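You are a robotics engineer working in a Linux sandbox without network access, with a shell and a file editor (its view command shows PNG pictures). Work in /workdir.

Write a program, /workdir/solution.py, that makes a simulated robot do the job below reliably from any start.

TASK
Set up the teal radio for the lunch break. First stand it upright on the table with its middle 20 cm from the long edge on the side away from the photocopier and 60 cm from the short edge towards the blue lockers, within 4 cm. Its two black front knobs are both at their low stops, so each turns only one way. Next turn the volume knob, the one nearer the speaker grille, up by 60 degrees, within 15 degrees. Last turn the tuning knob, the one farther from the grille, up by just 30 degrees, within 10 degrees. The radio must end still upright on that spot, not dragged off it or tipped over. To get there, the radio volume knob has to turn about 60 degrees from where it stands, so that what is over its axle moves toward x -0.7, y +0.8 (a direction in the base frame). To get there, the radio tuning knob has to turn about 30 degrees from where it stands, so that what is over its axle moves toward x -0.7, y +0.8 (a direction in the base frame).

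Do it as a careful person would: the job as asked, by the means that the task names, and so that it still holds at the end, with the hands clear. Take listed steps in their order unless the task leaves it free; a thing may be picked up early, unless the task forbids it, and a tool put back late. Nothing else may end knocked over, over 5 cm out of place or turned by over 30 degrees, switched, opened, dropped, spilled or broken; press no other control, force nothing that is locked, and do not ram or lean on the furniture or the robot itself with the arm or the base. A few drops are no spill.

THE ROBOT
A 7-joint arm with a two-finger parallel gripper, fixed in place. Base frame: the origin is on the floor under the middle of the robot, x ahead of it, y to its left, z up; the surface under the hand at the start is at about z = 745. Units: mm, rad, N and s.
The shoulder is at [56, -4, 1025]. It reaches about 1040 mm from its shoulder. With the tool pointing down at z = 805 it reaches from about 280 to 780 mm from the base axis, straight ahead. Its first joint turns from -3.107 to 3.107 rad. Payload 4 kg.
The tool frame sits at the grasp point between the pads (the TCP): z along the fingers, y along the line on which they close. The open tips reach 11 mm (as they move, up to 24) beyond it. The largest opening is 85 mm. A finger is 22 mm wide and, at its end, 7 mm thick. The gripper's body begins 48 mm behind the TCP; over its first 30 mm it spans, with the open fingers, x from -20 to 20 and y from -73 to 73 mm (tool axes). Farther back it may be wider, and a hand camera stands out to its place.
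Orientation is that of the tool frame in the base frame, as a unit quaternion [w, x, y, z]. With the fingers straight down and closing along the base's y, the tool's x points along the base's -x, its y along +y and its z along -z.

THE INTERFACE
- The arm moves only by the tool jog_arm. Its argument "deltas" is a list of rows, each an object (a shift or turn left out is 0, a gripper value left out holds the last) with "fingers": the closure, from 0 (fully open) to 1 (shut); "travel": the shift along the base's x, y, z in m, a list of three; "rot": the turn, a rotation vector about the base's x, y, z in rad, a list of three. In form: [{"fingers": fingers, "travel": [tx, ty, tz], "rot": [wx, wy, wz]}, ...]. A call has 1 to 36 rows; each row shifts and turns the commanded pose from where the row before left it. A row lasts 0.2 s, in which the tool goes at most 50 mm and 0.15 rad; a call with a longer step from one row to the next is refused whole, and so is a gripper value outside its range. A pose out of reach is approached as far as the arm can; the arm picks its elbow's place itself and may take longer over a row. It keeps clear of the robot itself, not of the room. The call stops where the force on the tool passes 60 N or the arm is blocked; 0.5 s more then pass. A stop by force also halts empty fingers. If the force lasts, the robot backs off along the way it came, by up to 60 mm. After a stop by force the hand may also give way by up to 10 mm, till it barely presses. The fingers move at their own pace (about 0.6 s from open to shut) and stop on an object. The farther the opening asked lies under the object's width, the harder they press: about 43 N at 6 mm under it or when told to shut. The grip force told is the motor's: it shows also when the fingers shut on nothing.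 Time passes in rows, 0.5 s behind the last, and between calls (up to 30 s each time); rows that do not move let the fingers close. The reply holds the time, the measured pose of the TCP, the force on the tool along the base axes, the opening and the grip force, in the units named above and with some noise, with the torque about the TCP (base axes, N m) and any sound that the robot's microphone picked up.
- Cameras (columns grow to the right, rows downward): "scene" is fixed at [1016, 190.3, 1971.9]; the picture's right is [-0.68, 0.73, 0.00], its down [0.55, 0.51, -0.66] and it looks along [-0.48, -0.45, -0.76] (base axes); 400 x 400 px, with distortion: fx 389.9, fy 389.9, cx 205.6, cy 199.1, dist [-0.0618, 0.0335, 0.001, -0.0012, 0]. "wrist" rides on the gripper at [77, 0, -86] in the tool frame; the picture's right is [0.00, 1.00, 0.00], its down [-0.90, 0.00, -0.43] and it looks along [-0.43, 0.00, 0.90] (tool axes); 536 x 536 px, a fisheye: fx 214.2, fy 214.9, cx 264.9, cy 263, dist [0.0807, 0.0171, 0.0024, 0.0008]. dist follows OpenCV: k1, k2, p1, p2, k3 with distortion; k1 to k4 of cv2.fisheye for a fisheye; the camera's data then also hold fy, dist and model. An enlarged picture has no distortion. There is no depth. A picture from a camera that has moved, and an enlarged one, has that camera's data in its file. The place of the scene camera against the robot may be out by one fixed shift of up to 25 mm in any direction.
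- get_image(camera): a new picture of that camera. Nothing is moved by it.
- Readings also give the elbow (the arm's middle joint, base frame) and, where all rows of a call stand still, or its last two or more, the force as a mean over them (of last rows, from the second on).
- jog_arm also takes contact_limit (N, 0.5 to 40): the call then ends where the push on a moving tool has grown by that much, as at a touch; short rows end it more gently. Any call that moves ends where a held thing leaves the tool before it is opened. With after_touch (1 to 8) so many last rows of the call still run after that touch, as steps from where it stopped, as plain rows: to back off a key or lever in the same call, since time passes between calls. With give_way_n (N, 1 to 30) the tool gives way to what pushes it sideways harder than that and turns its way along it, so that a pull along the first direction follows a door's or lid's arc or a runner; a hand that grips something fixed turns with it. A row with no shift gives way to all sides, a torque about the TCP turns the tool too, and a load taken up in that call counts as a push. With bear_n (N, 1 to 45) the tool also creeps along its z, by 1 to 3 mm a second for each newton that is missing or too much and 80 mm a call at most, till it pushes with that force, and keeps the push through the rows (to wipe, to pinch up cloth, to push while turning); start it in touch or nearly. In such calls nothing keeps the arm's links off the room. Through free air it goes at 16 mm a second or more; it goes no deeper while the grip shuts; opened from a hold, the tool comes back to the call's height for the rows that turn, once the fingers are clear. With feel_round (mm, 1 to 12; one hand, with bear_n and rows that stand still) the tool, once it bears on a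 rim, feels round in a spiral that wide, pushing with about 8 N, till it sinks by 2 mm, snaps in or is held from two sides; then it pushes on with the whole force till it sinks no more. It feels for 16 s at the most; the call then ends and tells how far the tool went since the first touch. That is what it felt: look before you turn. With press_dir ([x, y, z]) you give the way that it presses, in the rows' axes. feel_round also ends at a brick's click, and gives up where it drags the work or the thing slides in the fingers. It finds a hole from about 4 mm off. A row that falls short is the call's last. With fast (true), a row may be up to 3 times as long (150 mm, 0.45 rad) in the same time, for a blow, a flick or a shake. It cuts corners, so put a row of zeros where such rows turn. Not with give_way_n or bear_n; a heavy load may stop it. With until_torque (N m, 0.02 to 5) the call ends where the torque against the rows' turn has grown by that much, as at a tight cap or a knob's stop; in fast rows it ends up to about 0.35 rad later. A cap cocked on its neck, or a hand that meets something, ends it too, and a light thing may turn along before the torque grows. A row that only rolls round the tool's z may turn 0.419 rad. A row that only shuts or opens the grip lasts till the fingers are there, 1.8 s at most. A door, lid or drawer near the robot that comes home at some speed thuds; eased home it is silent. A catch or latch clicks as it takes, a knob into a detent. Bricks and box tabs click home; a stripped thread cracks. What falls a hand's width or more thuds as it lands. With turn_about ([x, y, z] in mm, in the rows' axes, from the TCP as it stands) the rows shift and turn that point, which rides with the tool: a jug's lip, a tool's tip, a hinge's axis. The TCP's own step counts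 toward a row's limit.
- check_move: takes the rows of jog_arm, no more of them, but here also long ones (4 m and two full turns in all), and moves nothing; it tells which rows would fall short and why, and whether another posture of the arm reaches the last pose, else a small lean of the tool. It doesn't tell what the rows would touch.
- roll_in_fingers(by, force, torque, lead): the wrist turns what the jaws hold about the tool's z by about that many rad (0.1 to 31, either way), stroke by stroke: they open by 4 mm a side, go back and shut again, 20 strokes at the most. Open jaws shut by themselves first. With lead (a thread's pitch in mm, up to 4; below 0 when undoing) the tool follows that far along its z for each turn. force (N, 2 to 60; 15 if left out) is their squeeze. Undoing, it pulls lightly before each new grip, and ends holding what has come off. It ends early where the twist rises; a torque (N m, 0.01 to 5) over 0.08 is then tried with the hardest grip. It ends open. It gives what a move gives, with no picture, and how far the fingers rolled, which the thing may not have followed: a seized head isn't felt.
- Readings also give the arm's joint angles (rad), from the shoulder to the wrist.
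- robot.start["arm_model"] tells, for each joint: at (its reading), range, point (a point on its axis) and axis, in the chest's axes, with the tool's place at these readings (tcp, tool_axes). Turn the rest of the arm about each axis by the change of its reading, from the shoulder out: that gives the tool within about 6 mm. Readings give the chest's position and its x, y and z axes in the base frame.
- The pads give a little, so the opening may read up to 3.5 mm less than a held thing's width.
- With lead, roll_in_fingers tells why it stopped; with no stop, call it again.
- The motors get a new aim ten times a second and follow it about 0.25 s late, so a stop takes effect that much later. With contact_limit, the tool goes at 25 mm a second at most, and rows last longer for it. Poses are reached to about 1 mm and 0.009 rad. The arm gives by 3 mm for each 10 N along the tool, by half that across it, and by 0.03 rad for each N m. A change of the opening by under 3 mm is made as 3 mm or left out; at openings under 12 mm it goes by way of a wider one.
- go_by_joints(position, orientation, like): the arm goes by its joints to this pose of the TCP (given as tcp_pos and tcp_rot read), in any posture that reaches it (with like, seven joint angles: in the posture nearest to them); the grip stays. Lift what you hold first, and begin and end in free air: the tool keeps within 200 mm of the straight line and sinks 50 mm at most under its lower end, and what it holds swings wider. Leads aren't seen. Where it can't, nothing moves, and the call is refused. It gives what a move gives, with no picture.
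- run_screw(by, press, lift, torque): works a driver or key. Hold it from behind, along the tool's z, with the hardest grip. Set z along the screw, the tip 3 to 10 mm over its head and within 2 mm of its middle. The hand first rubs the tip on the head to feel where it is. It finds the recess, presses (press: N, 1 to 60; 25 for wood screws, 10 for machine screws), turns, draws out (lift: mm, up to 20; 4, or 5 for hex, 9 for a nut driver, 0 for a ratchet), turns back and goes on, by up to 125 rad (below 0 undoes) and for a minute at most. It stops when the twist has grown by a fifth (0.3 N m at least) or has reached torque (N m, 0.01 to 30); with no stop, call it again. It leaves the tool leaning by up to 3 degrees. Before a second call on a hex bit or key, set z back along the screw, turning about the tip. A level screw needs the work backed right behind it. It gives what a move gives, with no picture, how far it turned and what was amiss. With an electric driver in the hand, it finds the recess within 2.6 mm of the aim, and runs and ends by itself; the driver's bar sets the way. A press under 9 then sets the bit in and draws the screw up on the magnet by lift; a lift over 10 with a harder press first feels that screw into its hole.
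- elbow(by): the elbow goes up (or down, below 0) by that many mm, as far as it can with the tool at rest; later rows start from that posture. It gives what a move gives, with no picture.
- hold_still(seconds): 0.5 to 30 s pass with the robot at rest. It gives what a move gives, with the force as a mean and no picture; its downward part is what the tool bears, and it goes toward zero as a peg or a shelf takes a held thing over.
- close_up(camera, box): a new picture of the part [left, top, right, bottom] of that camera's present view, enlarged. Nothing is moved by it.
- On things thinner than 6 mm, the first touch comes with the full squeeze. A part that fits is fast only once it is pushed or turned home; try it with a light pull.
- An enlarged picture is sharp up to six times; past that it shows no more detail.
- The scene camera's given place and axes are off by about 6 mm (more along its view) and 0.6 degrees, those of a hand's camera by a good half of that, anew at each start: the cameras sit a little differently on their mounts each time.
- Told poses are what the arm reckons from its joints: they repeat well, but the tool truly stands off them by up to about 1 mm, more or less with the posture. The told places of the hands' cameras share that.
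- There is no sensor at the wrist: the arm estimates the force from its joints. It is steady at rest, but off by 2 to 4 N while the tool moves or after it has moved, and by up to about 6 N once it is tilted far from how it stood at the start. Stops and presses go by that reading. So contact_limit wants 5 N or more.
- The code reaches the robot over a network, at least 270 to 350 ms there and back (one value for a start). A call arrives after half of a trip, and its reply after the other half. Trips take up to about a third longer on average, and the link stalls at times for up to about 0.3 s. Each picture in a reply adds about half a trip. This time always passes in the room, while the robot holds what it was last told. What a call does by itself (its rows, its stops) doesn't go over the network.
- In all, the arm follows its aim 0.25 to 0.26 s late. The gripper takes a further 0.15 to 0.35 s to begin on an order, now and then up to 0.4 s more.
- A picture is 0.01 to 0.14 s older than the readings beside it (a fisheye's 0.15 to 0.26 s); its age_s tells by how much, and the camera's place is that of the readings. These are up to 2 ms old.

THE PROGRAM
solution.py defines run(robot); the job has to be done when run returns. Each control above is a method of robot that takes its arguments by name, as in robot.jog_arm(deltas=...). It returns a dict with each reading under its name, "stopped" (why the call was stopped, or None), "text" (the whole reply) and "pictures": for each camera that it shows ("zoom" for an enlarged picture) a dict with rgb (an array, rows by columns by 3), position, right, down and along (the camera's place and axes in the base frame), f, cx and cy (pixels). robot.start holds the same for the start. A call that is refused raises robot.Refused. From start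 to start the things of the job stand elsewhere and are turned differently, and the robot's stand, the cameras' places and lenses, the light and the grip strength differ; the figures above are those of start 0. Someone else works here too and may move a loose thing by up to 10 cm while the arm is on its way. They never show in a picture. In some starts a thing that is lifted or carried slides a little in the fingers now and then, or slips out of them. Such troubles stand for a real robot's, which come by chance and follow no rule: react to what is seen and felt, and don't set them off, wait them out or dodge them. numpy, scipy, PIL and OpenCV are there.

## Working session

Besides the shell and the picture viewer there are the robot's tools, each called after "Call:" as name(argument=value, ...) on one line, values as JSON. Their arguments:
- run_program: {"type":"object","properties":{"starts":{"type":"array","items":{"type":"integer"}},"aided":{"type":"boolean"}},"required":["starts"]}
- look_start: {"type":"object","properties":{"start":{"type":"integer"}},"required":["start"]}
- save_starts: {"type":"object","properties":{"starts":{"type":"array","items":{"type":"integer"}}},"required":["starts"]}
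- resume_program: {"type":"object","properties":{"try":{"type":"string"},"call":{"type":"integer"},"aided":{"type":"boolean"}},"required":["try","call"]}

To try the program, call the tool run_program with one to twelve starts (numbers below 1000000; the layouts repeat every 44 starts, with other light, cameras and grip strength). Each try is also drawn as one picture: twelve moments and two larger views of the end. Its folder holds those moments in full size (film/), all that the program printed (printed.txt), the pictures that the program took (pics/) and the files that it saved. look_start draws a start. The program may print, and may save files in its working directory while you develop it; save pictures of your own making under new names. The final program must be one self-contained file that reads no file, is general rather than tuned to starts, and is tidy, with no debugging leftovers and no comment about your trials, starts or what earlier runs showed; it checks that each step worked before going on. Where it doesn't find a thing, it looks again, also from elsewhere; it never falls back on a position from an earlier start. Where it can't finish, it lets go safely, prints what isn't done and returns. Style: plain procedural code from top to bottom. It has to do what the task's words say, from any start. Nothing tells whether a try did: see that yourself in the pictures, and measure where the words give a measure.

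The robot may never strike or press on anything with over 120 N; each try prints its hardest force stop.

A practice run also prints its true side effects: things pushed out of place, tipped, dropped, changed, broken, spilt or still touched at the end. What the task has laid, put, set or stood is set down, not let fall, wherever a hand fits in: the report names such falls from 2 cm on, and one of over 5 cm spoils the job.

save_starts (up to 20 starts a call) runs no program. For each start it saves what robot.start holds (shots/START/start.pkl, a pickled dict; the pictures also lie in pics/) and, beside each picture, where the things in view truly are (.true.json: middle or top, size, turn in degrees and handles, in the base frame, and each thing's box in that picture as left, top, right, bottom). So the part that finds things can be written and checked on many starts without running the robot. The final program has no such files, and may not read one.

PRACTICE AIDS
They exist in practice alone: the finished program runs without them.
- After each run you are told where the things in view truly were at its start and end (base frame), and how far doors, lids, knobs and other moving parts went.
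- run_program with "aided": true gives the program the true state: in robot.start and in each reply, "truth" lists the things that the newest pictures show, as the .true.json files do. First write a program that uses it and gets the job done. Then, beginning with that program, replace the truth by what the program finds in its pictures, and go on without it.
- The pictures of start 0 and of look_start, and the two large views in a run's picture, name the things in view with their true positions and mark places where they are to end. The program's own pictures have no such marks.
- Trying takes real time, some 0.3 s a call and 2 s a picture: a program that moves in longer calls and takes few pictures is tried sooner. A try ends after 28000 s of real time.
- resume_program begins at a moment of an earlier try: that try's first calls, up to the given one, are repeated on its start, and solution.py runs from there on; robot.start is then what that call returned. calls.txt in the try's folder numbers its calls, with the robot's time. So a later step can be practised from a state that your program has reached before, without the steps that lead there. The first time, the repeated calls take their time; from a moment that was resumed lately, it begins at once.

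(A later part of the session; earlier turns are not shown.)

View /workdir/m1.png

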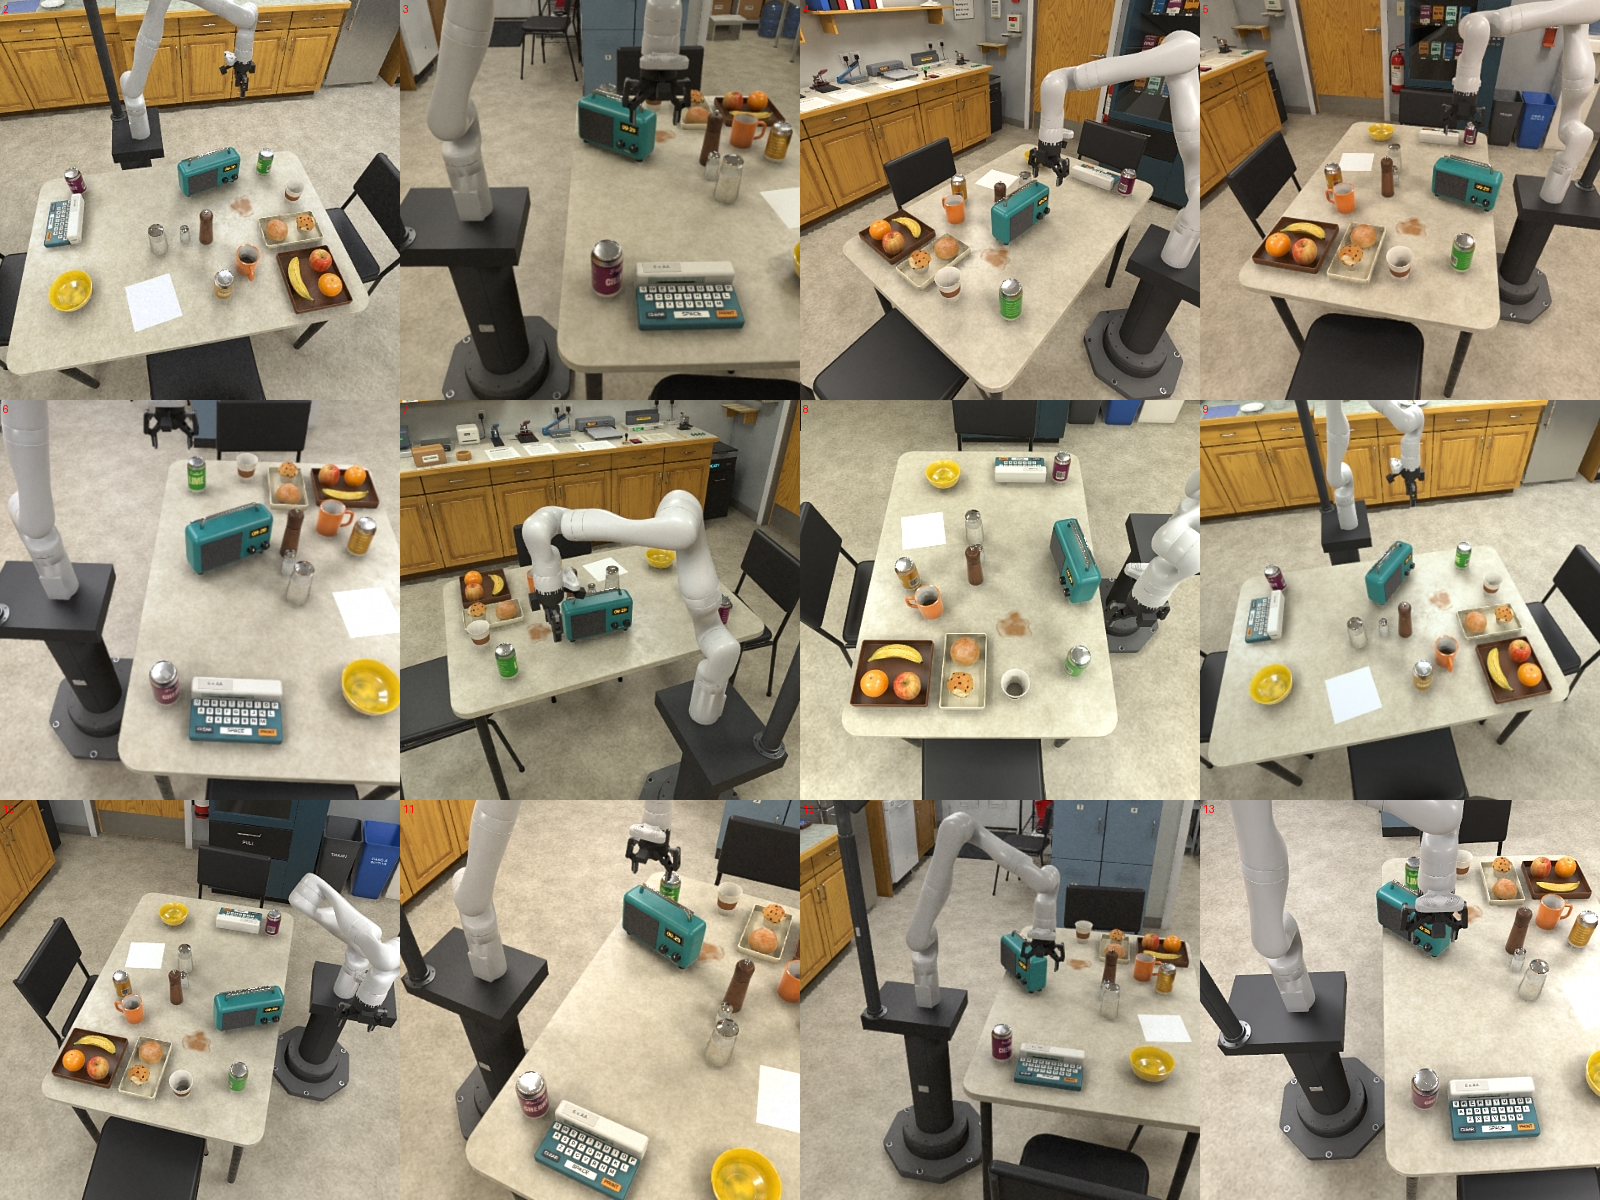

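View /workdir/m3.png

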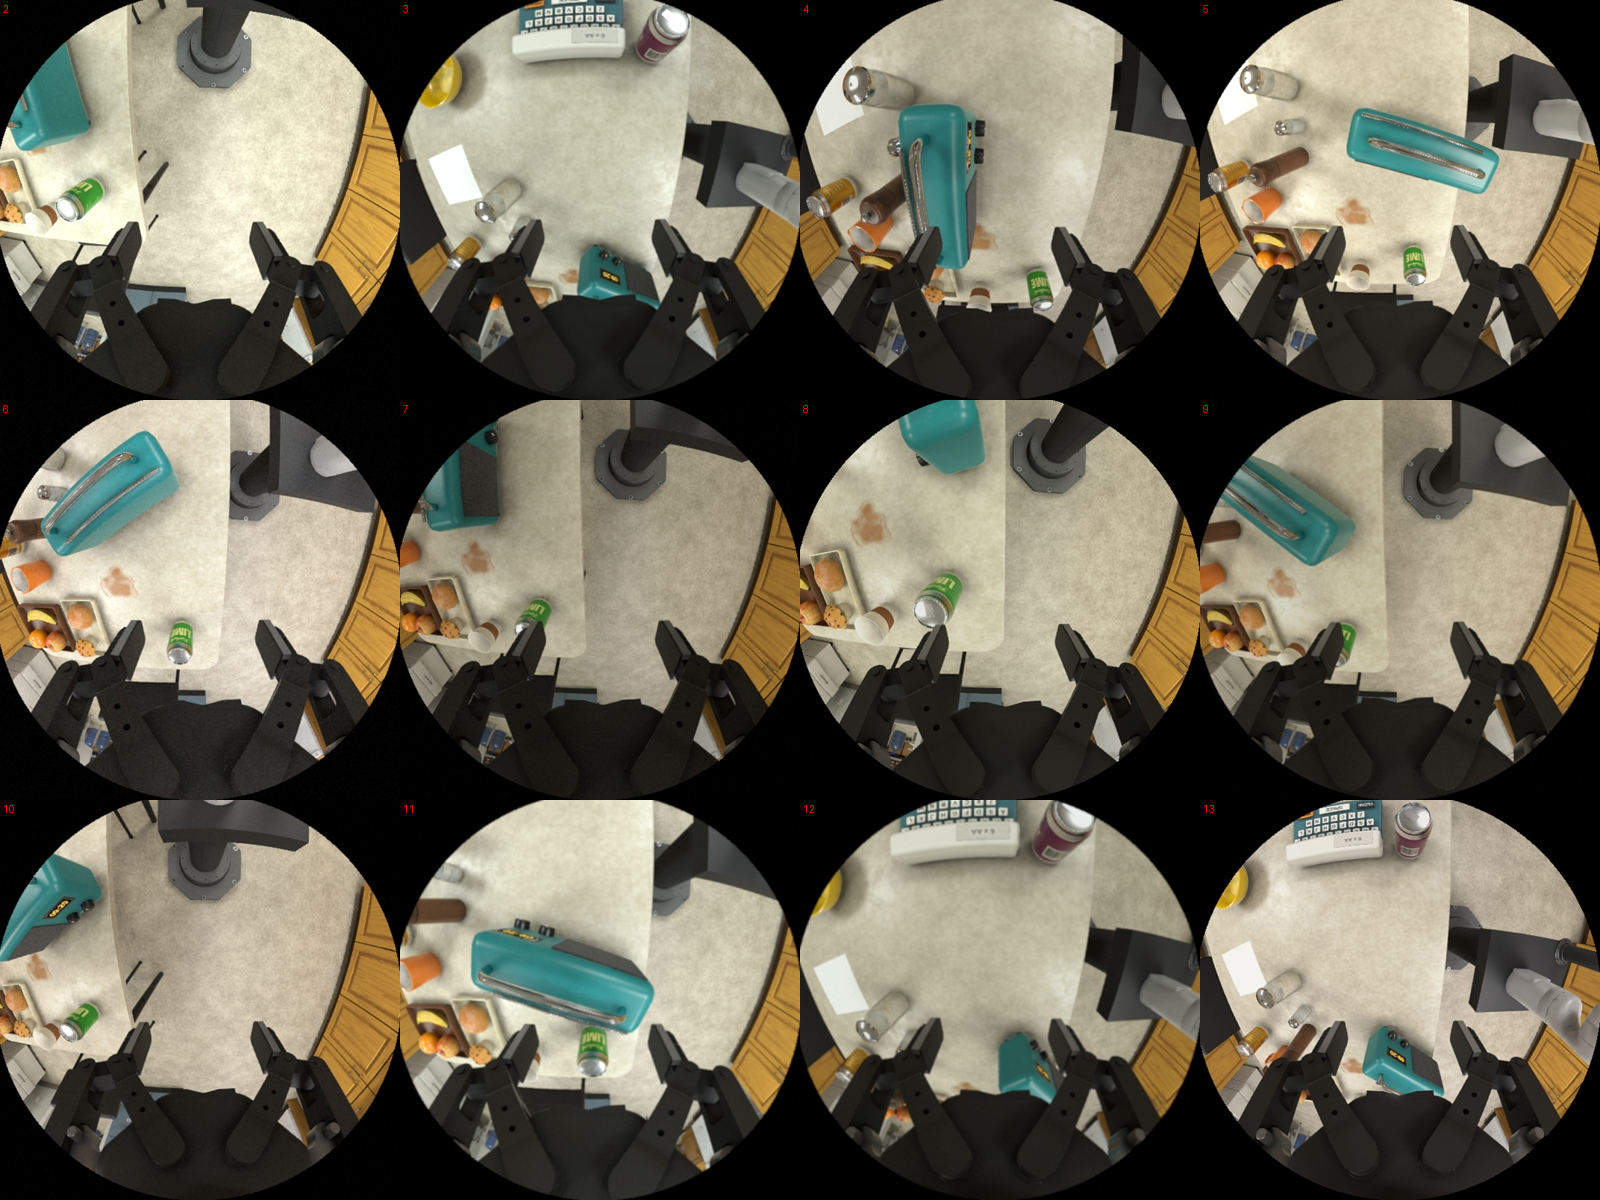

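```bash
cd /workdir; cat > geo.py <<'E'
import numpy as np, cv2, pickle, json
def project(pic,P):
    P=np.asarray(P,float); d=P-np.asarray(pic['position'])
    x=d@np.asarray(pic['right']); y=d@np.asarray(pic['down']); z=d@np.asarray(pic['along'])
    m=pic.get('model'); fy=pic.get('fy',pic['f'])
    if m=='fisheye':
        r=np.hypot(x,y)+1e-9; t=np.arctan2(r,z); k=pic['dist']
        td=t*(1+k[0]*t**2+k[1]*t**4+k[2]*t**6+k[3]*t**8)
        a,b=x/r*td,y/r*td
    else:
        z=np.maximum(z,1e-3); a,b=x/z,y/z
        if m=='radial':
            k1,k2,p1,p2,k3=pic['dist']; r2=a*a+b*b; g=1+k1*r2+k2*r2**2+k3*r2**3
            a,b=a*g+2*p1*a*b+p2*(r2+2*a*a), b*g+p1*(r2+2*b*b)+2*p2*a*b
    return np.stack([pic['cx']+pic['f']*a,pic['cy']+fy*b],-1)
def topview(pic,z=745,x0=-700,x1=1000,y0=-1250,y1=0,res=2):
    X,Y=np.meshgrid(np.arange(x0,x1,res),np.arange(y1,y0,-res))
    uv=project(pic,np.stack([X,Y,np.full(X.shape,z)],-1)).astype(np.float32)
    return cv2.remap(pic['rgb'],uv[...,0],uv[...,1],cv2.INTER_LINEAR)
def truth(s):
    T={}
    for c in ('scene','wrist'):
        for t in json.load(open(f'/workdir/shots/{s}/pics/000_{c}.true.json'))['things']: T[t['name']]=t
    return T
def start(s): return pickle.load(open(f'/workdir/shots/{s}/start.pkl','rb'))
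E
python3 - <<'E'
from geo import *
ims=[]
for s,c in ((8,'scene'),(10,'scene'),(1,'wrist'),(23,'wrist')):
    im=topview(start(s)['pictures'][c]); t=truth(s)['lunch table']['top']
    for (w,h),col in (((600,400),(255,0,0)),((550,360),(0,0,255))):
        cv2.rectangle(im,(int((t[0]-w+700)/2),int(-(t[1]+h)/2)),(int((t[0]+w+700)/2),int(-(t[1]-h)/2)),col,1)
    ims.append(im)
cv2.imwrite('m4.png',np.vstack([np.hstack(ims[:2]),np.hstack(ims[2:])])[...,::-1])
E
```

```text
(no output)
```

View /workdir/m4.png

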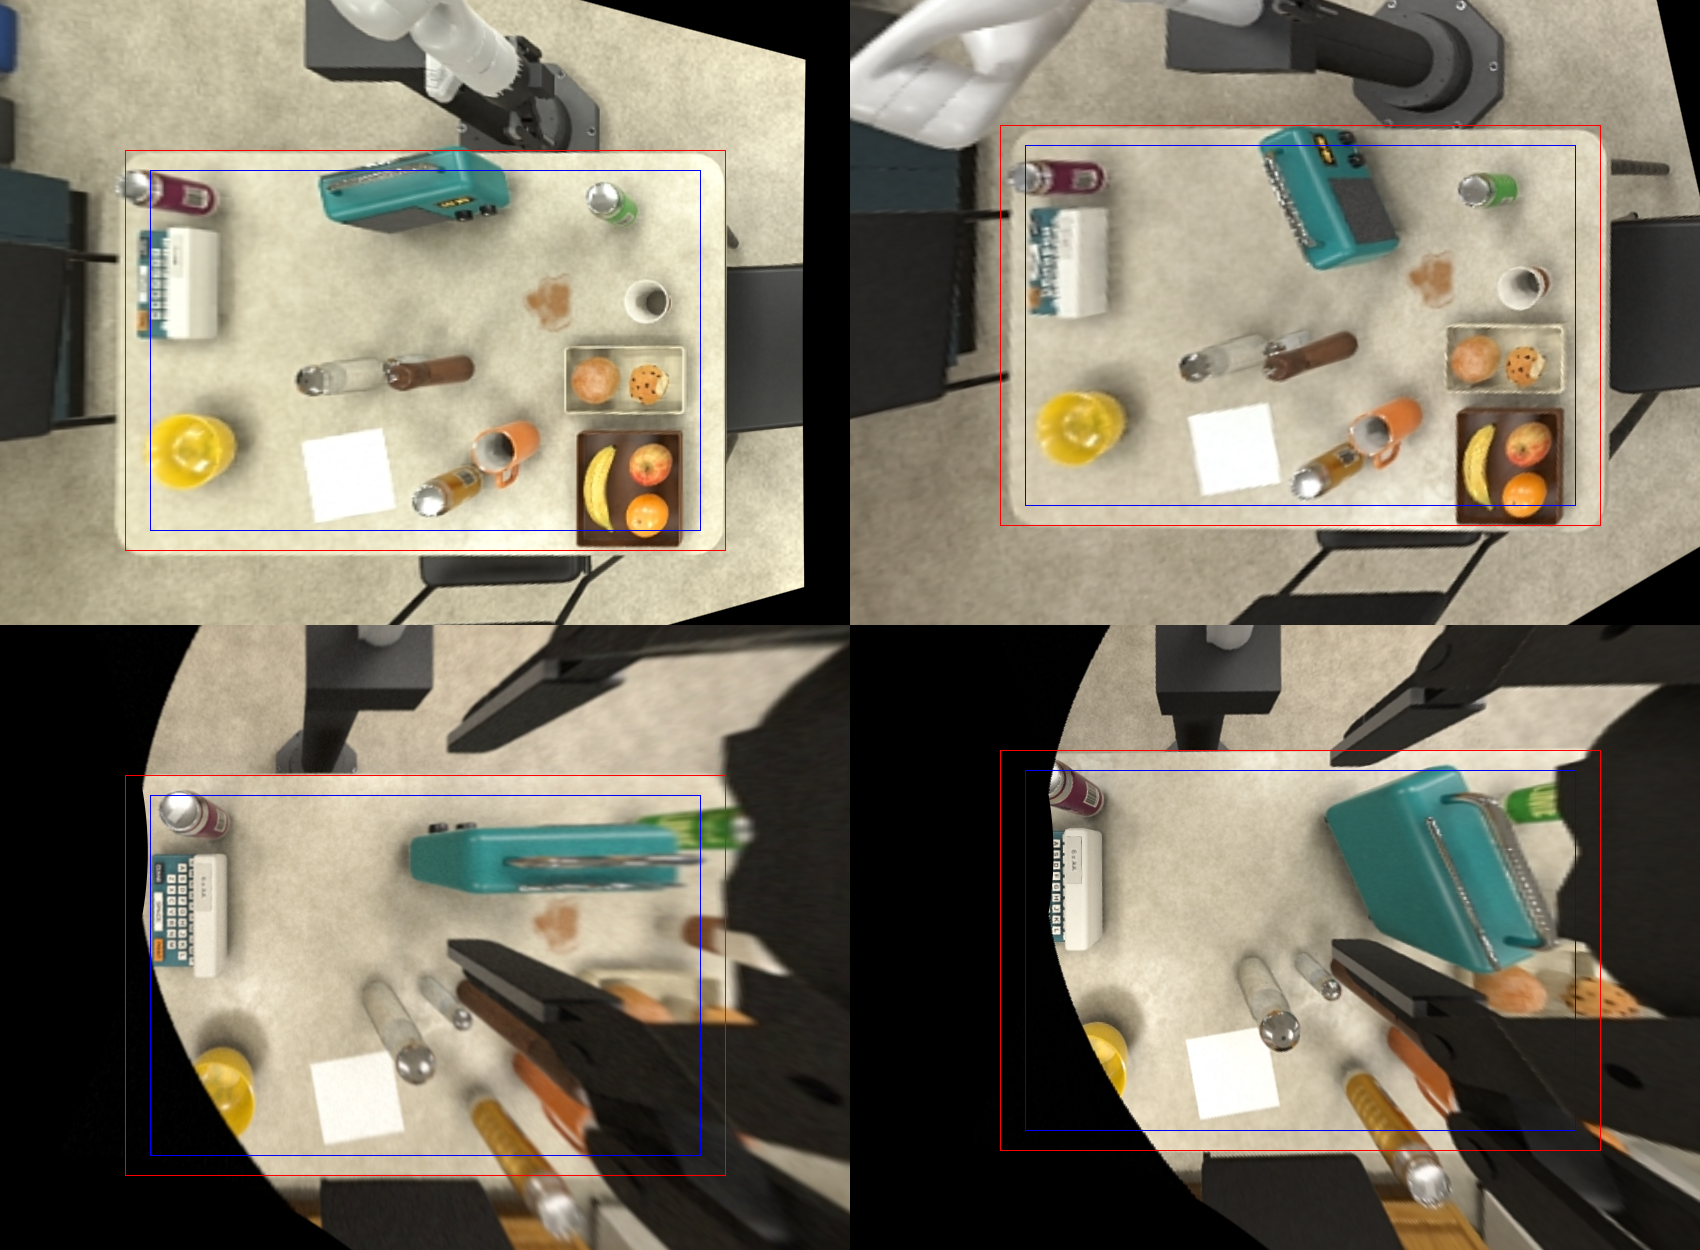

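```bash
cd /workdir; cat > common.py <<'E'
import numpy as np, cv2, pickle
from scipy.spatial.transform import Rotation as Rot
UP=np.array([0,0,1.])
def rot_of(r):
    w,x,y,z=r['tcp_rot']; return Rot.from_quat([x,y,z,w]).as_matrix()
def quat_of(R):
    x,y,z,w=Rot.from_matrix(R).as_quat(); return [float(w),float(x),float(y),float(z)]
def frame(z,xh):
    z=np.array(z,float); z/=np.linalg.norm(z); x=np.array(xh,float); x-=z*(x@z); x/=np.linalg.norm(x)
    return np.column_stack([x,np.cross(z,x),z])
def down(a): return frame(-UP,[np.cos(a),np.sin(a),0])
def move(robot,r,p,R,step=40,turn=0.12,fingers=None,**kw):
    d=np.array(p,float)-r['tcp_pos']; w=Rot.from_matrix(R@rot_of(r).T).as_rotvec()
    n=int(max(1,np.ceil(np.linalg.norm(d)/step),np.ceil(np.linalg.norm(w)/turn)))
    row={'travel':list(map(float,d/n/1000)),'rot':list(map(float,w/n))}
    if fingers is not None: row['fingers']=fingers
    while n>0:
        r=robot.jog_arm(deltas=[row]*min(n,36),**kw); n-=36
        if r['stopped']: break
    return r
E
cat common.py > solution.py; cat >> solution.py <<'E'
def run(robot):
    r=robot.start; keep={}
    T={t['name']:t for t in r['truth']} if isinstance(r['truth'],list) else {t['name']:t for t in r['truth']['things']}
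    print(list(T))
    p=np.array(r['tcp_pos']); p[2]=1150
    r=move(robot,r,p,rot_of(r)); print(r['text']); print(r.keys(), r['pictures'].keys())
    for name,p,a in (('a',[150,-420,1180],90),('b',[450,-330,1180],90),('c',[450,-330,1180],0)):
        r=move(robot,r,p,down(np.radians(a))); print(name,r['tcp_pos'],r['joint angles'],r['stopped'])
        keep[name]=robot.get_image(camera='wrist')['pictures']['wrist']
    r=move(robot,r,[300,-400,1100],down(np.radians(90)))
    rad=T['radio']; c=np.array(rad['centre']); ax=np.array(T['radio volume knob']['axis']); ax/=np.linalg.norm(ax)
    r=move(robot,r,[c[0]+77*ax[0],c[1]+77*ax[1],1030],frame(-UP,-ax)); print(r['tcp_pos'],r['joint angles'])
    keep['top']=robot.get_image(camera='wrist')['pictures']['wrist']
    z=robot.close_up(camera='wrist',box=[118,20,418,320]); print(z['text']); keep['topz']=z['pictures']['zoom']
    print({k:v for k,v in keep['topz'].items() if k!='rgb'},keep['topz']['rgb'].shape)
    k=(np.array(T['radio volume knob']['centre'])+T['radio tuning knob']['centre'])/2
    r=move(robot,r,[k[0]-200*ax[0],k[1]-200*ax[1],1030],rot_of(r))
    e=np.radians(35); zt=ax*np.cos(e)-UP*np.sin(e)
    print(robot.check_move(deltas=[{'travel':[0,0,-0.1]}])['text'])
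    # camera side up
    r=move(robot,r,r['tcp_pos'],frame(-UP,np.cross(UP,ax))); print(r['tcp_pos'],r['joint angles'])
    r=move(robot,r,r['tcp_pos'],frame(-UP,ax)); print(r['tcp_pos'],r['joint angles'])
    r=move(robot,r,k-zt*220,frame(zt,UP)); print(r['tcp_pos'],r['joint angles'])
    keep['front']=robot.get_image(camera='wrist')['pictures']['wrist']
    keep['frontz']=robot.close_up(camera='wrist',box=[118,20,418,320])['pictures']['zoom']
    r=move(robot,r,k-zt*80,frame(zt,UP)); print(r['tcp_pos'],r['joint angles'])
    keep['near']=robot.get_image(camera='wrist')['pictures']['wrist']
    keep['nearz']=robot.close_up(camera='wrist',box=[198,200,338,340])['pictures']['zoom']
    pickle.dump(keep,open('keep.pkl','wb'))
E
```

```text
(no output)
```

Call:
run_program(starts=[22], aided=true)

```text
start 22: the program ran to its end; ended at 29 s after 21 calls; force stops 0; side effects: none; picture: runs/005_start22/film.png
truly, at the start (base frame, mm): radio middle [277.0, -477.0, 841.0], turned -92.0 degrees; lunch table top [150.0, -650.0, 745.0], turned -90.0 degrees; radio volume knob middle [224.0, -528.0, 801.0], turned to 0.0 degrees (shut 0.0, open 270.0); radio tuning knob middle [223.0, -575.0, 801.0], turned to 0.0 degrees (shut 0.0, open 270.0); empty cherry can middle [-270.0, -350.0, 806.0], turned -40.0 degrees; label maker q key middle [-298.0, -425.0, 774.0], slid to -0.0 (shut 0.0, open 2.0); label maker w key middle [-298.0, -445.0, 774.0], slid to -0.0 (shut 0.0, open 2.0); label maker e key middle [-298.0, -465.0, 774.0], slid to -0.0 (shut 0.0, open 2.0); label maker r key middle [-298.0, -485.0, 774.0], slid to -0.0 (shut 0.0, open 2.0); label maker a key middle [-318.0, -435.0, 774.0], slid to -0.0 (shut 0.0, open 2.0);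 label maker s key middle [-318.0, -455.0, 774.0], slid to -0.0 (shut 0.0, open 2.0); label maker t key middle [-298.0, -505.0, 774.0], slid to -0.0 (shut 0.0, open 2.0); label maker d key middle [-318.0, -475.0, 774.0], slid to -0.0 (shut 0.0, open 2.0); label maker y key middle [-298.0, -525.0, 774.0], slid to -0.0 (shut 0.0, open 2.0); label maker f key middle [-318.0, -495.0, 774.0], slid to -0.0 (shut 0.0, open 2.0); label maker middle [-313.0, -515.0, 776.0], turned -90.0 degrees
truly, at the end (base frame, mm): radio middle [277.0, -477.0, 841.0], turned -92.0 degrees; lunch table top [150.0, -650.0, 745.0], turned -90.0 degrees; radio volume knob middle [224.0, -528.0, 801.0], turned to 0.0 degrees (shut 0.0, open 270.0); radio tuning knob middle [223.0, -575.0, 801.0], turned to 0.0 degrees (shut 0.0, open 270.0); sugar pourer middle [50.0, -690.0, 812.0], turned -90.0 degrees; salt shaker middle [150.0, -670.0, 789.0], turned -90.0 degrees; pepper mill middle [230.0, -680.0, 835.0], turned -90.0 degrees; label maker u key middle [-298.0, -545.0, 774.0], slid to -0.0 (shut 0.0, open 2.0); label maker y key middle [-298.0, -525.0, 774.0], slid to -0.0 (shut 0.0, open 2.0); label maker i key middle [-298.0, -565.0, 774.0], slid to -0.0 (shut 0.0, open 2.0); label maker t key middle [-298.0, -505.0, 774.0], slid to -0.0 (shut 0.0, open 2.0); label maker o key middle [-298.0, -585.0, 774.0], slid to -0.0 (shut 0.0, open 2.0); label maker r key middle [-298.0, -485.0, 774.0], slid to -0.0 (shut 0.0, open 2.0); label maker p key middle [-298.0, -605.0, 774.0], slid to -0.0 (shut 0.0, open 2.0); empty cherry can middle [-270.0, -350.0, 806.0], turned -40.0 degrees; label maker middle [-313.0, -515.0, 776.0], turned -90.0 degrees
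truly, parts that move: radio volume knob turns from 0 (shut) to 270 (open) degrees: 0 at the start, 0 to 0 on the way, 0 at the end; radio tuning knob turns from 0 (shut) to 270 (open) degrees: 0 at the start, 0 to 0 on the way, 0 at the end; label maker q key slides from 0 (shut) to 2 (open) mm: -0 at the start, -0 to -0 on the way, -0 at the end; label maker w key slides from 0 (shut) to 2 (open) mm: -0 at the start, -0 to -0 on the way, -0 at the end; label maker e key slides from 0 (shut) to 2 (open) mm: -0 at the start, -0 to -0 on the way, -0 at the end; label maker r key slides from 0 (shut) to 2 (open) mm: -0 at the start, -0 to -0 on the way, -0 at the end; label maker a key slides from 0 (shut) to 2 (open) mm: -0 at the start, -0 to -0 on the way, -0 at the end; label maker s key slides from 0 (shut) to 2 (open) mm: -0 at the start, -0 to -0 on the way, -0 at the end
['radio', 'lunch table', 'radio volume knob', 'radio tuning knob', 'empty cherry can', 'label maker q key', 'label maker w key', 'label maker e key', 'label maker r key', 'label maker a key', 'label maker s key', 'label maker t key', 'label maker d key', 'label maker y key', 'label maker f key', 'label maker']
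time_s: 1.8
tcp_pos: [-173.8, -425.3, 1150.1]
tcp_rot: [0.0, -0.001, 1.0, -0.001]
ft_force: [-1.1, 0.0, -1.2]
wrist_torque: [0.1, -0.17, -0.05]
opening: 85.3
grasp_force: 0.0
joint angles: [-2.068, 0.428, 0.016, 0.977, -0.009, 1.735, -1.059]
elbow: [-28.0, -150.9, 1407.9]
joints allow a turn about the tool's z of: [2.094, -4.538]
chest position: [-0.1, 0.2, 1024.7]
chest axes: [[1.0, 0.0, 0.0], [0.0, 1.0, 0.0], [0.0, 0.0, 1.0]]
dict_keys(['stopped', 'text', 'time_s', 'tcp_pos', 'tcp_rot', 'ft_force', 'wrist_torque', 'opening', 'grasp_force', 'joint angles', 'elbow', "joints allow a turn about the tool's z of", 'chest position', 'chest axes', 'truth', 'pictures']) dict_keys([])
a [149.7, -420.5, 1179.1] [-0.754, 0.375, 1.023, 1.11, -0.332, 1.815, -3.051] None
b [298.6, -374.7, 1178.3] [-0.304, 0.689, 1.737, 1.065, -0.787, 2.051, -3.065] None
c [298.2, -374.9, 1178.4] [-0.304, 0.688, 1.735, 1.066, -0.785, 2.049, -3.065] None
[353.3, -479.4, 1030.0] [-0.538, 0.838, 1.237, 1.033, -0.782, 1.712, -1.67]
0.58 times; it has an f, cx and cy of its own
{'position': array([ 276.2, -476.3, 1115.8]), 'right': array([0.0303, 0.9995, 0.0046]), 'down': array([ 0.9032, -0.0293,  0.4283]), 'along': array([ 0.4282, -0.0088, -0.9037]), 'f': 125.0, 'cx': 267.8, 'cy': 267.8, 'age_s': 0.176} (536, 536, 3)
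every row is in reach
[23.8, -544.6, 1031.1] [-1.065, 0.909, 1.501, 1.126, -0.934, 1.782, -2.505]
[23.3, -543.2, 1030.0] [-1.087, 1.131, 1.927, 1.136, -1.281, 2.049, -3.058]
[22.9, -542.1, 1028.2] [-1.093, 1.129, 1.918, 1.141, -1.281, 2.053, -3.061]
[24.5, -541.9, 1026.3] [-1.087, 1.131, 1.916, 1.155, -1.285, 2.047, -3.056]
```

```bash
cd /workdir; ls runs/005_start22 runs/005_start22/pics; cat runs/005_start22/calls.txt | cut -c1-200 | head -30; cat > kin.py <<'E'
import numpy as np, pickle
from scipy.spatial.transform import Rotation as Rot
from common import *
S=pickle.load(open('/workdir/shots/0/start.pkl','rb')); M=S['arm_model']; CH=np.array(S['chest position'])
RNG=np.array(M['range'])
def fk(q):
    R=np.eye(3); t=np.zeros(3); pts=[]; axs=[]
    for i in range(7):
        p=R@np.array(M['point'][i])+t; a=R@np.array(M['axis'][i]); a/=np.linalg.norm(a); pts.append(p+CH); axs.append(a)
        Q=Rot.from_rotvec(a*(q[i]-M['at'][i])).as_matrix(); R=Q@R; t=Q@(t-p)+p
    return R@np.array(M['tcp'])+t+CH, R@np.array(M['tool_axes']).T, np.array(pts), np.array(axs)
def ik(q,p,R,it=30):
    q=np.array(q,float)
    for _ in range(it):
        P,Q,pts,axs=fk(q); e=np.r_[(p-P)/300,Rot.from_matrix(R@Q.T).as_rotvec()]
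        if np.linalg.norm(e)<1e-4: break
        J=np.vstack([np.cross(axs,P-pts).T/300,axs.T])
        q+=J.T@np.linalg.solve(J@J.T+1e-3*np.eye(6),e)
    return q
def track(q,p,R,n=20):
    P,Q,_,_=fk(q); w=Rot.from_matrix(R@Q.T).as_rotvec(); out=[]
    for i in range(1,n+1):
        q=ik(q,P+(np.array(p)-P)*i/n,Rot.from_rotvec(w*i/n).as_matrix()@Q); out.append(q)
    return q,np.array(out)
if __name__=='__main__':
    print(fk([-1.543, 0.379, 0.346, 1.374, -0.127, 1.412, -1.255])[:3])
    print(fk([-1.087, 1.131, 1.916, 1.155, -1.285, 2.047, -3.056])[:2])
E
python3 kin.py; python3 - <<'E'
import pickle,cv2,numpy as np
k=pickle.load(open('/workdir/runs/005_start22/keep.pkl','rb'))
ims=[k[n]['rgb'] for n in ('a','b','top','topz','front','nearz')]
cv2.imwrite('/workdir/m1.png',np.vstack([np.hstack(ims[:3]),np.hstack(ims[3:])])[...,::-1])
for n in k: print(n,k[n]['f'])
E
```

```text
runs/005_start22:
calls.txt
film
film.png
keep.pkl
pics
printed.txt
solution.py

runs/005_start22/pics:
000_scene.json
000_scene.png
000_wrist.json
000_wrist.png
004_wrist.json
004_wrist.png
006_wrist.json
006_wrist.png
008_wrist.json
008_wrist.png
012_wrist.json
012_wrist.png
013_zoom.json
013_zoom.png
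021_wrist.json
021_wrist.png
022_zoom.json
022_zoom.png
024_wrist.json
024_wrist.png
025_zoom.json
025_zoom.png
1 1.8 s jog_arm
2 6.1 s jog_arm
3 6.4 s get_image
4 8.4 s jog_arm
5 8.7 s get_image
6 9.8 s jog_arm
7 10.1 s get_image
8 11.8 s jog_arm
9 15.2 s jog_arm
10 15.4 s get_image
11 15.8 s close_up
12 18.6 s jog_arm
13 18.9 s check_move
14 22.4 s jog_arm
15 24.8 s jog_arm
16 25.8 s jog_arm
17 26.0 s get_image
18 26.5 s close_up
19 27.6 s jog_arm
20 27.9 s get_image
21 28.3 s close_up
(array([ -31.42739552, -454.26934759, 1054.29866925]), array([[-1.00000051e+00, -1.52769617e-04, -5.52215454e-05],
       [-1.52739434e-04,  9.99999367e-01,  1.61317955e-03],
       [ 5.55752385e-05,  1.61298874e-03, -9.99998897e-01]]), array([[ 5.99000000e+01, -1.00000000e-01,  8.96300000e+02],
       [ 5.45270205e+01, -2.05314014e-01,  1.02470000e+03],
       [ 5.02908116e+01, -7.82169917e+01,  1.22013828e+03],
       [ 5.85945276e+01, -1.57895341e+02,  1.41477926e+03],
       [ 6.25430495e-01, -3.55301315e+02,  1.38070940e+03],
       [-3.16780458e+01, -4.54764047e+02,  1.36379845e+03],
       [-3.14479810e+01, -4.54513296e+02,  1.19639849e+03]]))
(array([  24.76783749, -542.1911185 , 1025.6784996 ]), array([[ 0.66577629,  0.74599591,  0.01527627],
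       [ 0.74613098, -0.66577198, -0.00610747],
       [ 0.00561497,  0.01546411, -0.99986486]]))
a 214.2
b 214.2
c 214.2
top 214.2
topz 125.0
front 214.2
frontz 125.0
near 214.2
nearz 772.0
```

View /workdir/m1.png

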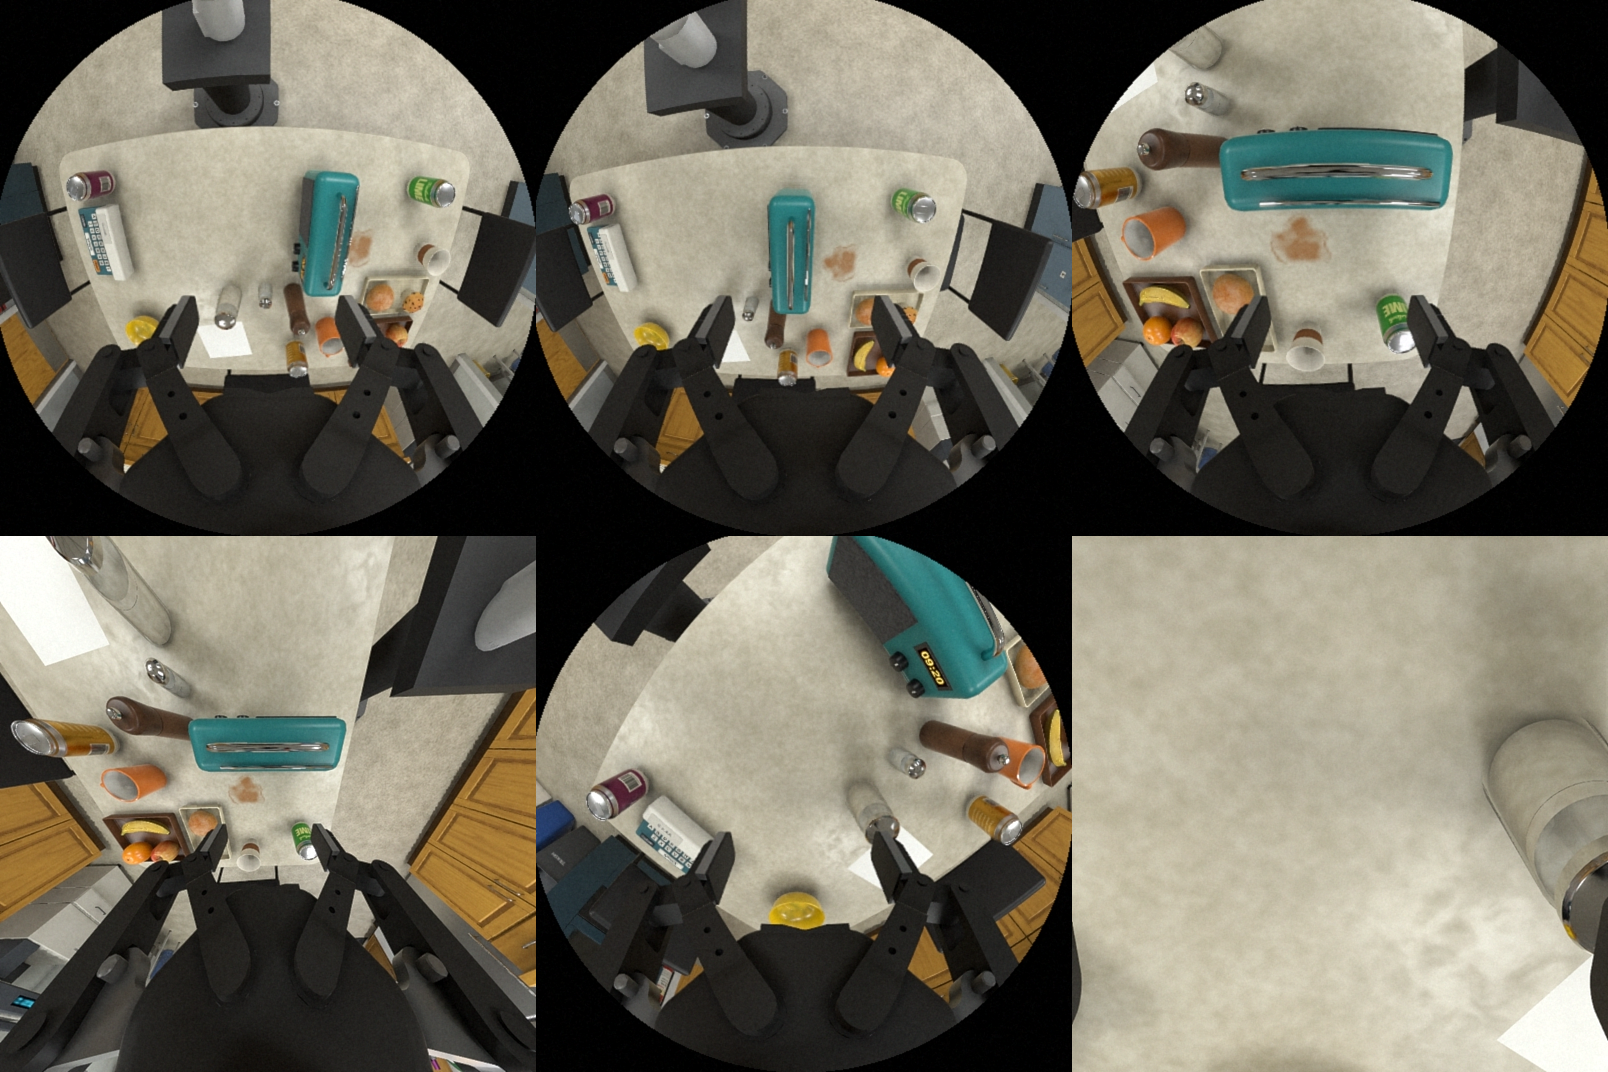

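```bash
cd /workdir; cat > ev.py <<'E'
from kin import *
np.set_printoptions(precision=2,suppress=True,linewidth=200)
q0=np.array([-1.3,0.4,0,1.4,0,1.35,0])
for fd in (180,165,150,135,0,20):
  for e in (20,30,40):
    worst=9; rows=[]
    for gx in (100,200):
      for gy in (-400,-500):
        n=np.array([np.cos(np.radians(fd)),np.sin(np.radians(fd)),0]); ax=-n; u=np.cross(ax,UP)
        g=np.array([gx,gy,801.])
        a=np.arctan2(ax[1],ax[0]); 
        q,_=track(q0,g+UP*230+n*100,fk(q0)[1])
        q,_=track(q,g+UP*230+n*100,down(a))
        E=np.radians(e); zt=ax*np.cos(E)-UP*np.sin(E); R=frame(zt,UP)
        k=g+n*55+u*53
        q,tr=track(q,k-zt*100+UP*30,R); allq=[tr]
        for kk,h in ((k,30),(k+u*47,15)):
            for s in (-h,h):
                q,tr=track(q,kk,Rot.from_rotvec(ax*np.radians(s)).as_matrix()@R,6); allq.append(tr)
        A=np.vstack(allq); mar=np.minimum(A-RNG[:,0],RNG[:,1]-A).min(0)
        rows.append(mar)
        if gx==100 and gy==-400: ex=(q,fk(q)[2][[3,5]])
    print(fd,e,np.min(rows,0),ex[0],ex[1].round().tolist())
E
python3 ev.py
```

```text
180 20 [ 0.56  0.65  2.29  0.5   2.22  0.26 -0.16] [-2.2   1.31 -0.22  1.13 -0.71  1.58  2.21] [[-184.0, -325.0, 1135.0], [-246.0, -527.0, 903.0]]
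180 30 [ 0.54  0.75  2.27  0.55  2.13  0.24 -0.21] [-2.14  1.21 -0.18  1.17 -0.65  1.51  2.17] [[-157.0, -328.0, 1173.0], [-223.0, -540.0, 950.0]]
180 40 [ 0.53  0.8   2.24  0.48  2.02  0.22 -0.25] [-2.07  1.12 -0.13  1.21 -0.58  1.44  2.12] [[-125.0, -331.0, 1207.0], [-192.0, -551.0, 993.0]]
165 20 [ 0.47  0.81  2.23  0.48  1.77  0.56 -0.6 ] [-2.3   1.21 -0.15  1.44 -0.9   1.41  2.36] [[-207.0, -289.0, 1176.0], [-267.0, -433.0, 903.0]]
165 30 [ 0.45  0.86  2.13  0.35  1.51  0.57 -0.76] [-2.24  1.11 -0.11  1.46 -0.83  1.33  2.28] [[-176.0, -293.0, 1212.0], [-248.0, -451.0, 950.0]]
165 40 [ 0.44  0.9   2.01  0.23  1.14  0.53 -0.98] [-2.16  1.03 -0.08  1.47 -0.74  1.26  2.18] [[-144.0, -296.0, 1243.0], [-221.0, -471.0, 993.0]]
150 20 [ 0.35  0.78  2.18  0.21  1.3   0.66 -1.05] [-2.39  1.13 -0.08  1.73 -1.11  1.28  2.57] [[-221.0, -257.0, 1204.0], [-263.0, -337.0, 903.0]]
150 30 [ 0.3   0.43  1.54  0.08  0.67  0.77 -1.12] [-2.34  1.03 -0.08  1.74 -1.03  1.17  2.44] [[-193.0, -256.0, 1242.0], [-250.0, -360.0, 950.0]]
150 40 [ 0.17  0.48  1.57 -0.02  0.52  0.76 -1.13] [-2.29  0.94 -0.11  1.73 -0.89  1.05  2.26] [[-168.0, -253.0, 1272.0], [-229.0, -385.0, 993.0]]
135 20 [ 0.33  0.84  2.45 -0.06  0.83  0.39 -1.34] [-2.44  1.09  0.02  2.02 -1.38  1.25  2.84] [[-229.0, -238.0, 1218.0], [-234.0, -245.0, 903.0]]
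135 30 [ 0.3   0.92  2.15 -0.18  0.56  0.3  -1.26] [-2.4   0.97 -0.02  2.02 -1.31  1.09  2.67] [[-201.0, -231.0, 1261.0], [-227.0, -270.0, 950.0]]
135 40 [ 0.19  0.32  1.35 -0.24  0.31  0.34 -1.13] [-2.4   0.88 -0.12  2.   -1.15  0.89  2.44] [[-181.0, -216.0, 1294.0], [-214.0, -300.0, 993.0]]
0 20 [ 2.04  0.61  2.26  0.09  2.62 -0.27 -0.01] [-0.32  1.18  0.46  1.73  0.38  1.28 -2.9 ] [[428.0, -129.0, 1182.0], [446.0, -273.0, 903.0]]
0 30 [ 2.03  0.73  2.26  0.53  2.63  0.02 -0.03] [-0.32  1.05  0.46  1.85  0.39  1.1  -2.9 ] [[406.0, -120.0, 1232.0], [423.0, -260.0, 951.0]]
0 40 [ 2.02  0.81  2.24  0.55  2.59  0.08 -0.03] [-0.32  0.92  0.47  1.98  0.41  0.92 -2.88] [[378.0, -112.0, 1276.0], [392.0, -249.0, 993.0]]
20 20 [ 2.02  0.87  2.27  0.43  2.29  0.41 -0.36] [-0.22  1.12  0.34  2.1   0.73  0.98 -3.22] [[430.0, -87.0, 1205.0], [382.0, -162.0, 903.0]]
20 30 [ 2.01  0.94  2.21  0.31  2.17  0.49 -0.42] [-0.22  1.    0.37  2.22  0.8   0.81 -3.23] [[404.0, -82.0, 1252.0], [356.0, -158.0, 951.0]]
20 40 [ 2.    1.    2.12  0.2   2.01  0.51 -0.5 ] [-0.22  0.87  0.44  2.33  0.9   0.61 -3.23] [[375.0, -77.0, 1292.0], [323.0, -158.0, 993.0]]
```

```bash
cd /workdir; cat common.py > solution.py; cat >> solution.py <<'E'
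def run(robot):
    r=robot.start; keep={}
    T={t['name']:t for t in r['truth']}
    def snap(n,box=None):
        if box is None: keep[n]=robot.get_image(camera='wrist')['pictures']['wrist']
        else: keep[n]=robot.close_up(camera='wrist',box=box)['pictures']['zoom']
    def info(n): print(n,r['tcp_pos'],r['tcp_rot'],r['joint angles'],r['stopped'],r['ft_force'],r['opening'])
    p=np.array(r['tcp_pos']); p[2]=1100
    r=move(robot,r,p,rot_of(r))
    r=move(robot,r,[100,-450,1200],down(np.radians(-90))); info('a'); snap('a')
    r=move(robot,r,[200,-300,1200],down(np.radians(-90))); info('b'); snap('b')
    rad=T['radio']; c=np.array(rad['centre']); ax=np.array(T['radio volume knob']['axis']); ax/=np.linalg.norm(ax)
    r=move(robot,r,[c[0]-77*ax[0],c[1]-77*ax[1],1030],frame(-UP,ax)); info('top'); snap('top'); snap('topz',[168,60,368,260])
    k=(np.array(T['radio volume knob']['centre'])+T['radio tuning knob']['centre'])/2
    r=move(robot,r,[k[0]-200*ax[0],k[1]-200*ax[1],1030],rot_of(r))
    e=np.radians(30); zt=ax*np.cos(e)-UP*np.sin(e)
    r=move(robot,r,k-zt*220+UP*30+[0,50,0],frame(zt,UP)); info('front')
    snap('front'); snap('frontz',[168,140,368,340])
    e=np.radians(15); zt=ax*np.cos(e)-UP*np.sin(e)
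    r=move(robot,r,k-zt*110,frame(zt,UP)); info('near')
    snap('near'); snap('nearz',[208,190,328,310])
    e=np.radians(30); zt=ax*np.cos(e)-UP*np.sin(e)
    r=move(robot,r,k-zt*50,frame(zt,UP)); info('near2')
    snap('near2'); snap('near2z',[198,200,338,340])
    keep['scene']=robot.get_image(camera='scene')['pictures']['scene']
    keep['scenez']=robot.close_up(camera='scene',box=[100,80,300,280])['pictures']['zoom']
    for f in (0.3,0.5,0.6):
        r=robot.jog_arm(deltas=[{'fingers':f}]); info(f)
    snap('near3')
    r=move(robot,r,k-zt*150+UP*50,frame(zt,UP))
    pickle.dump(keep,open('keep.pkl','wb'))
E
```

```text
(no output)
```

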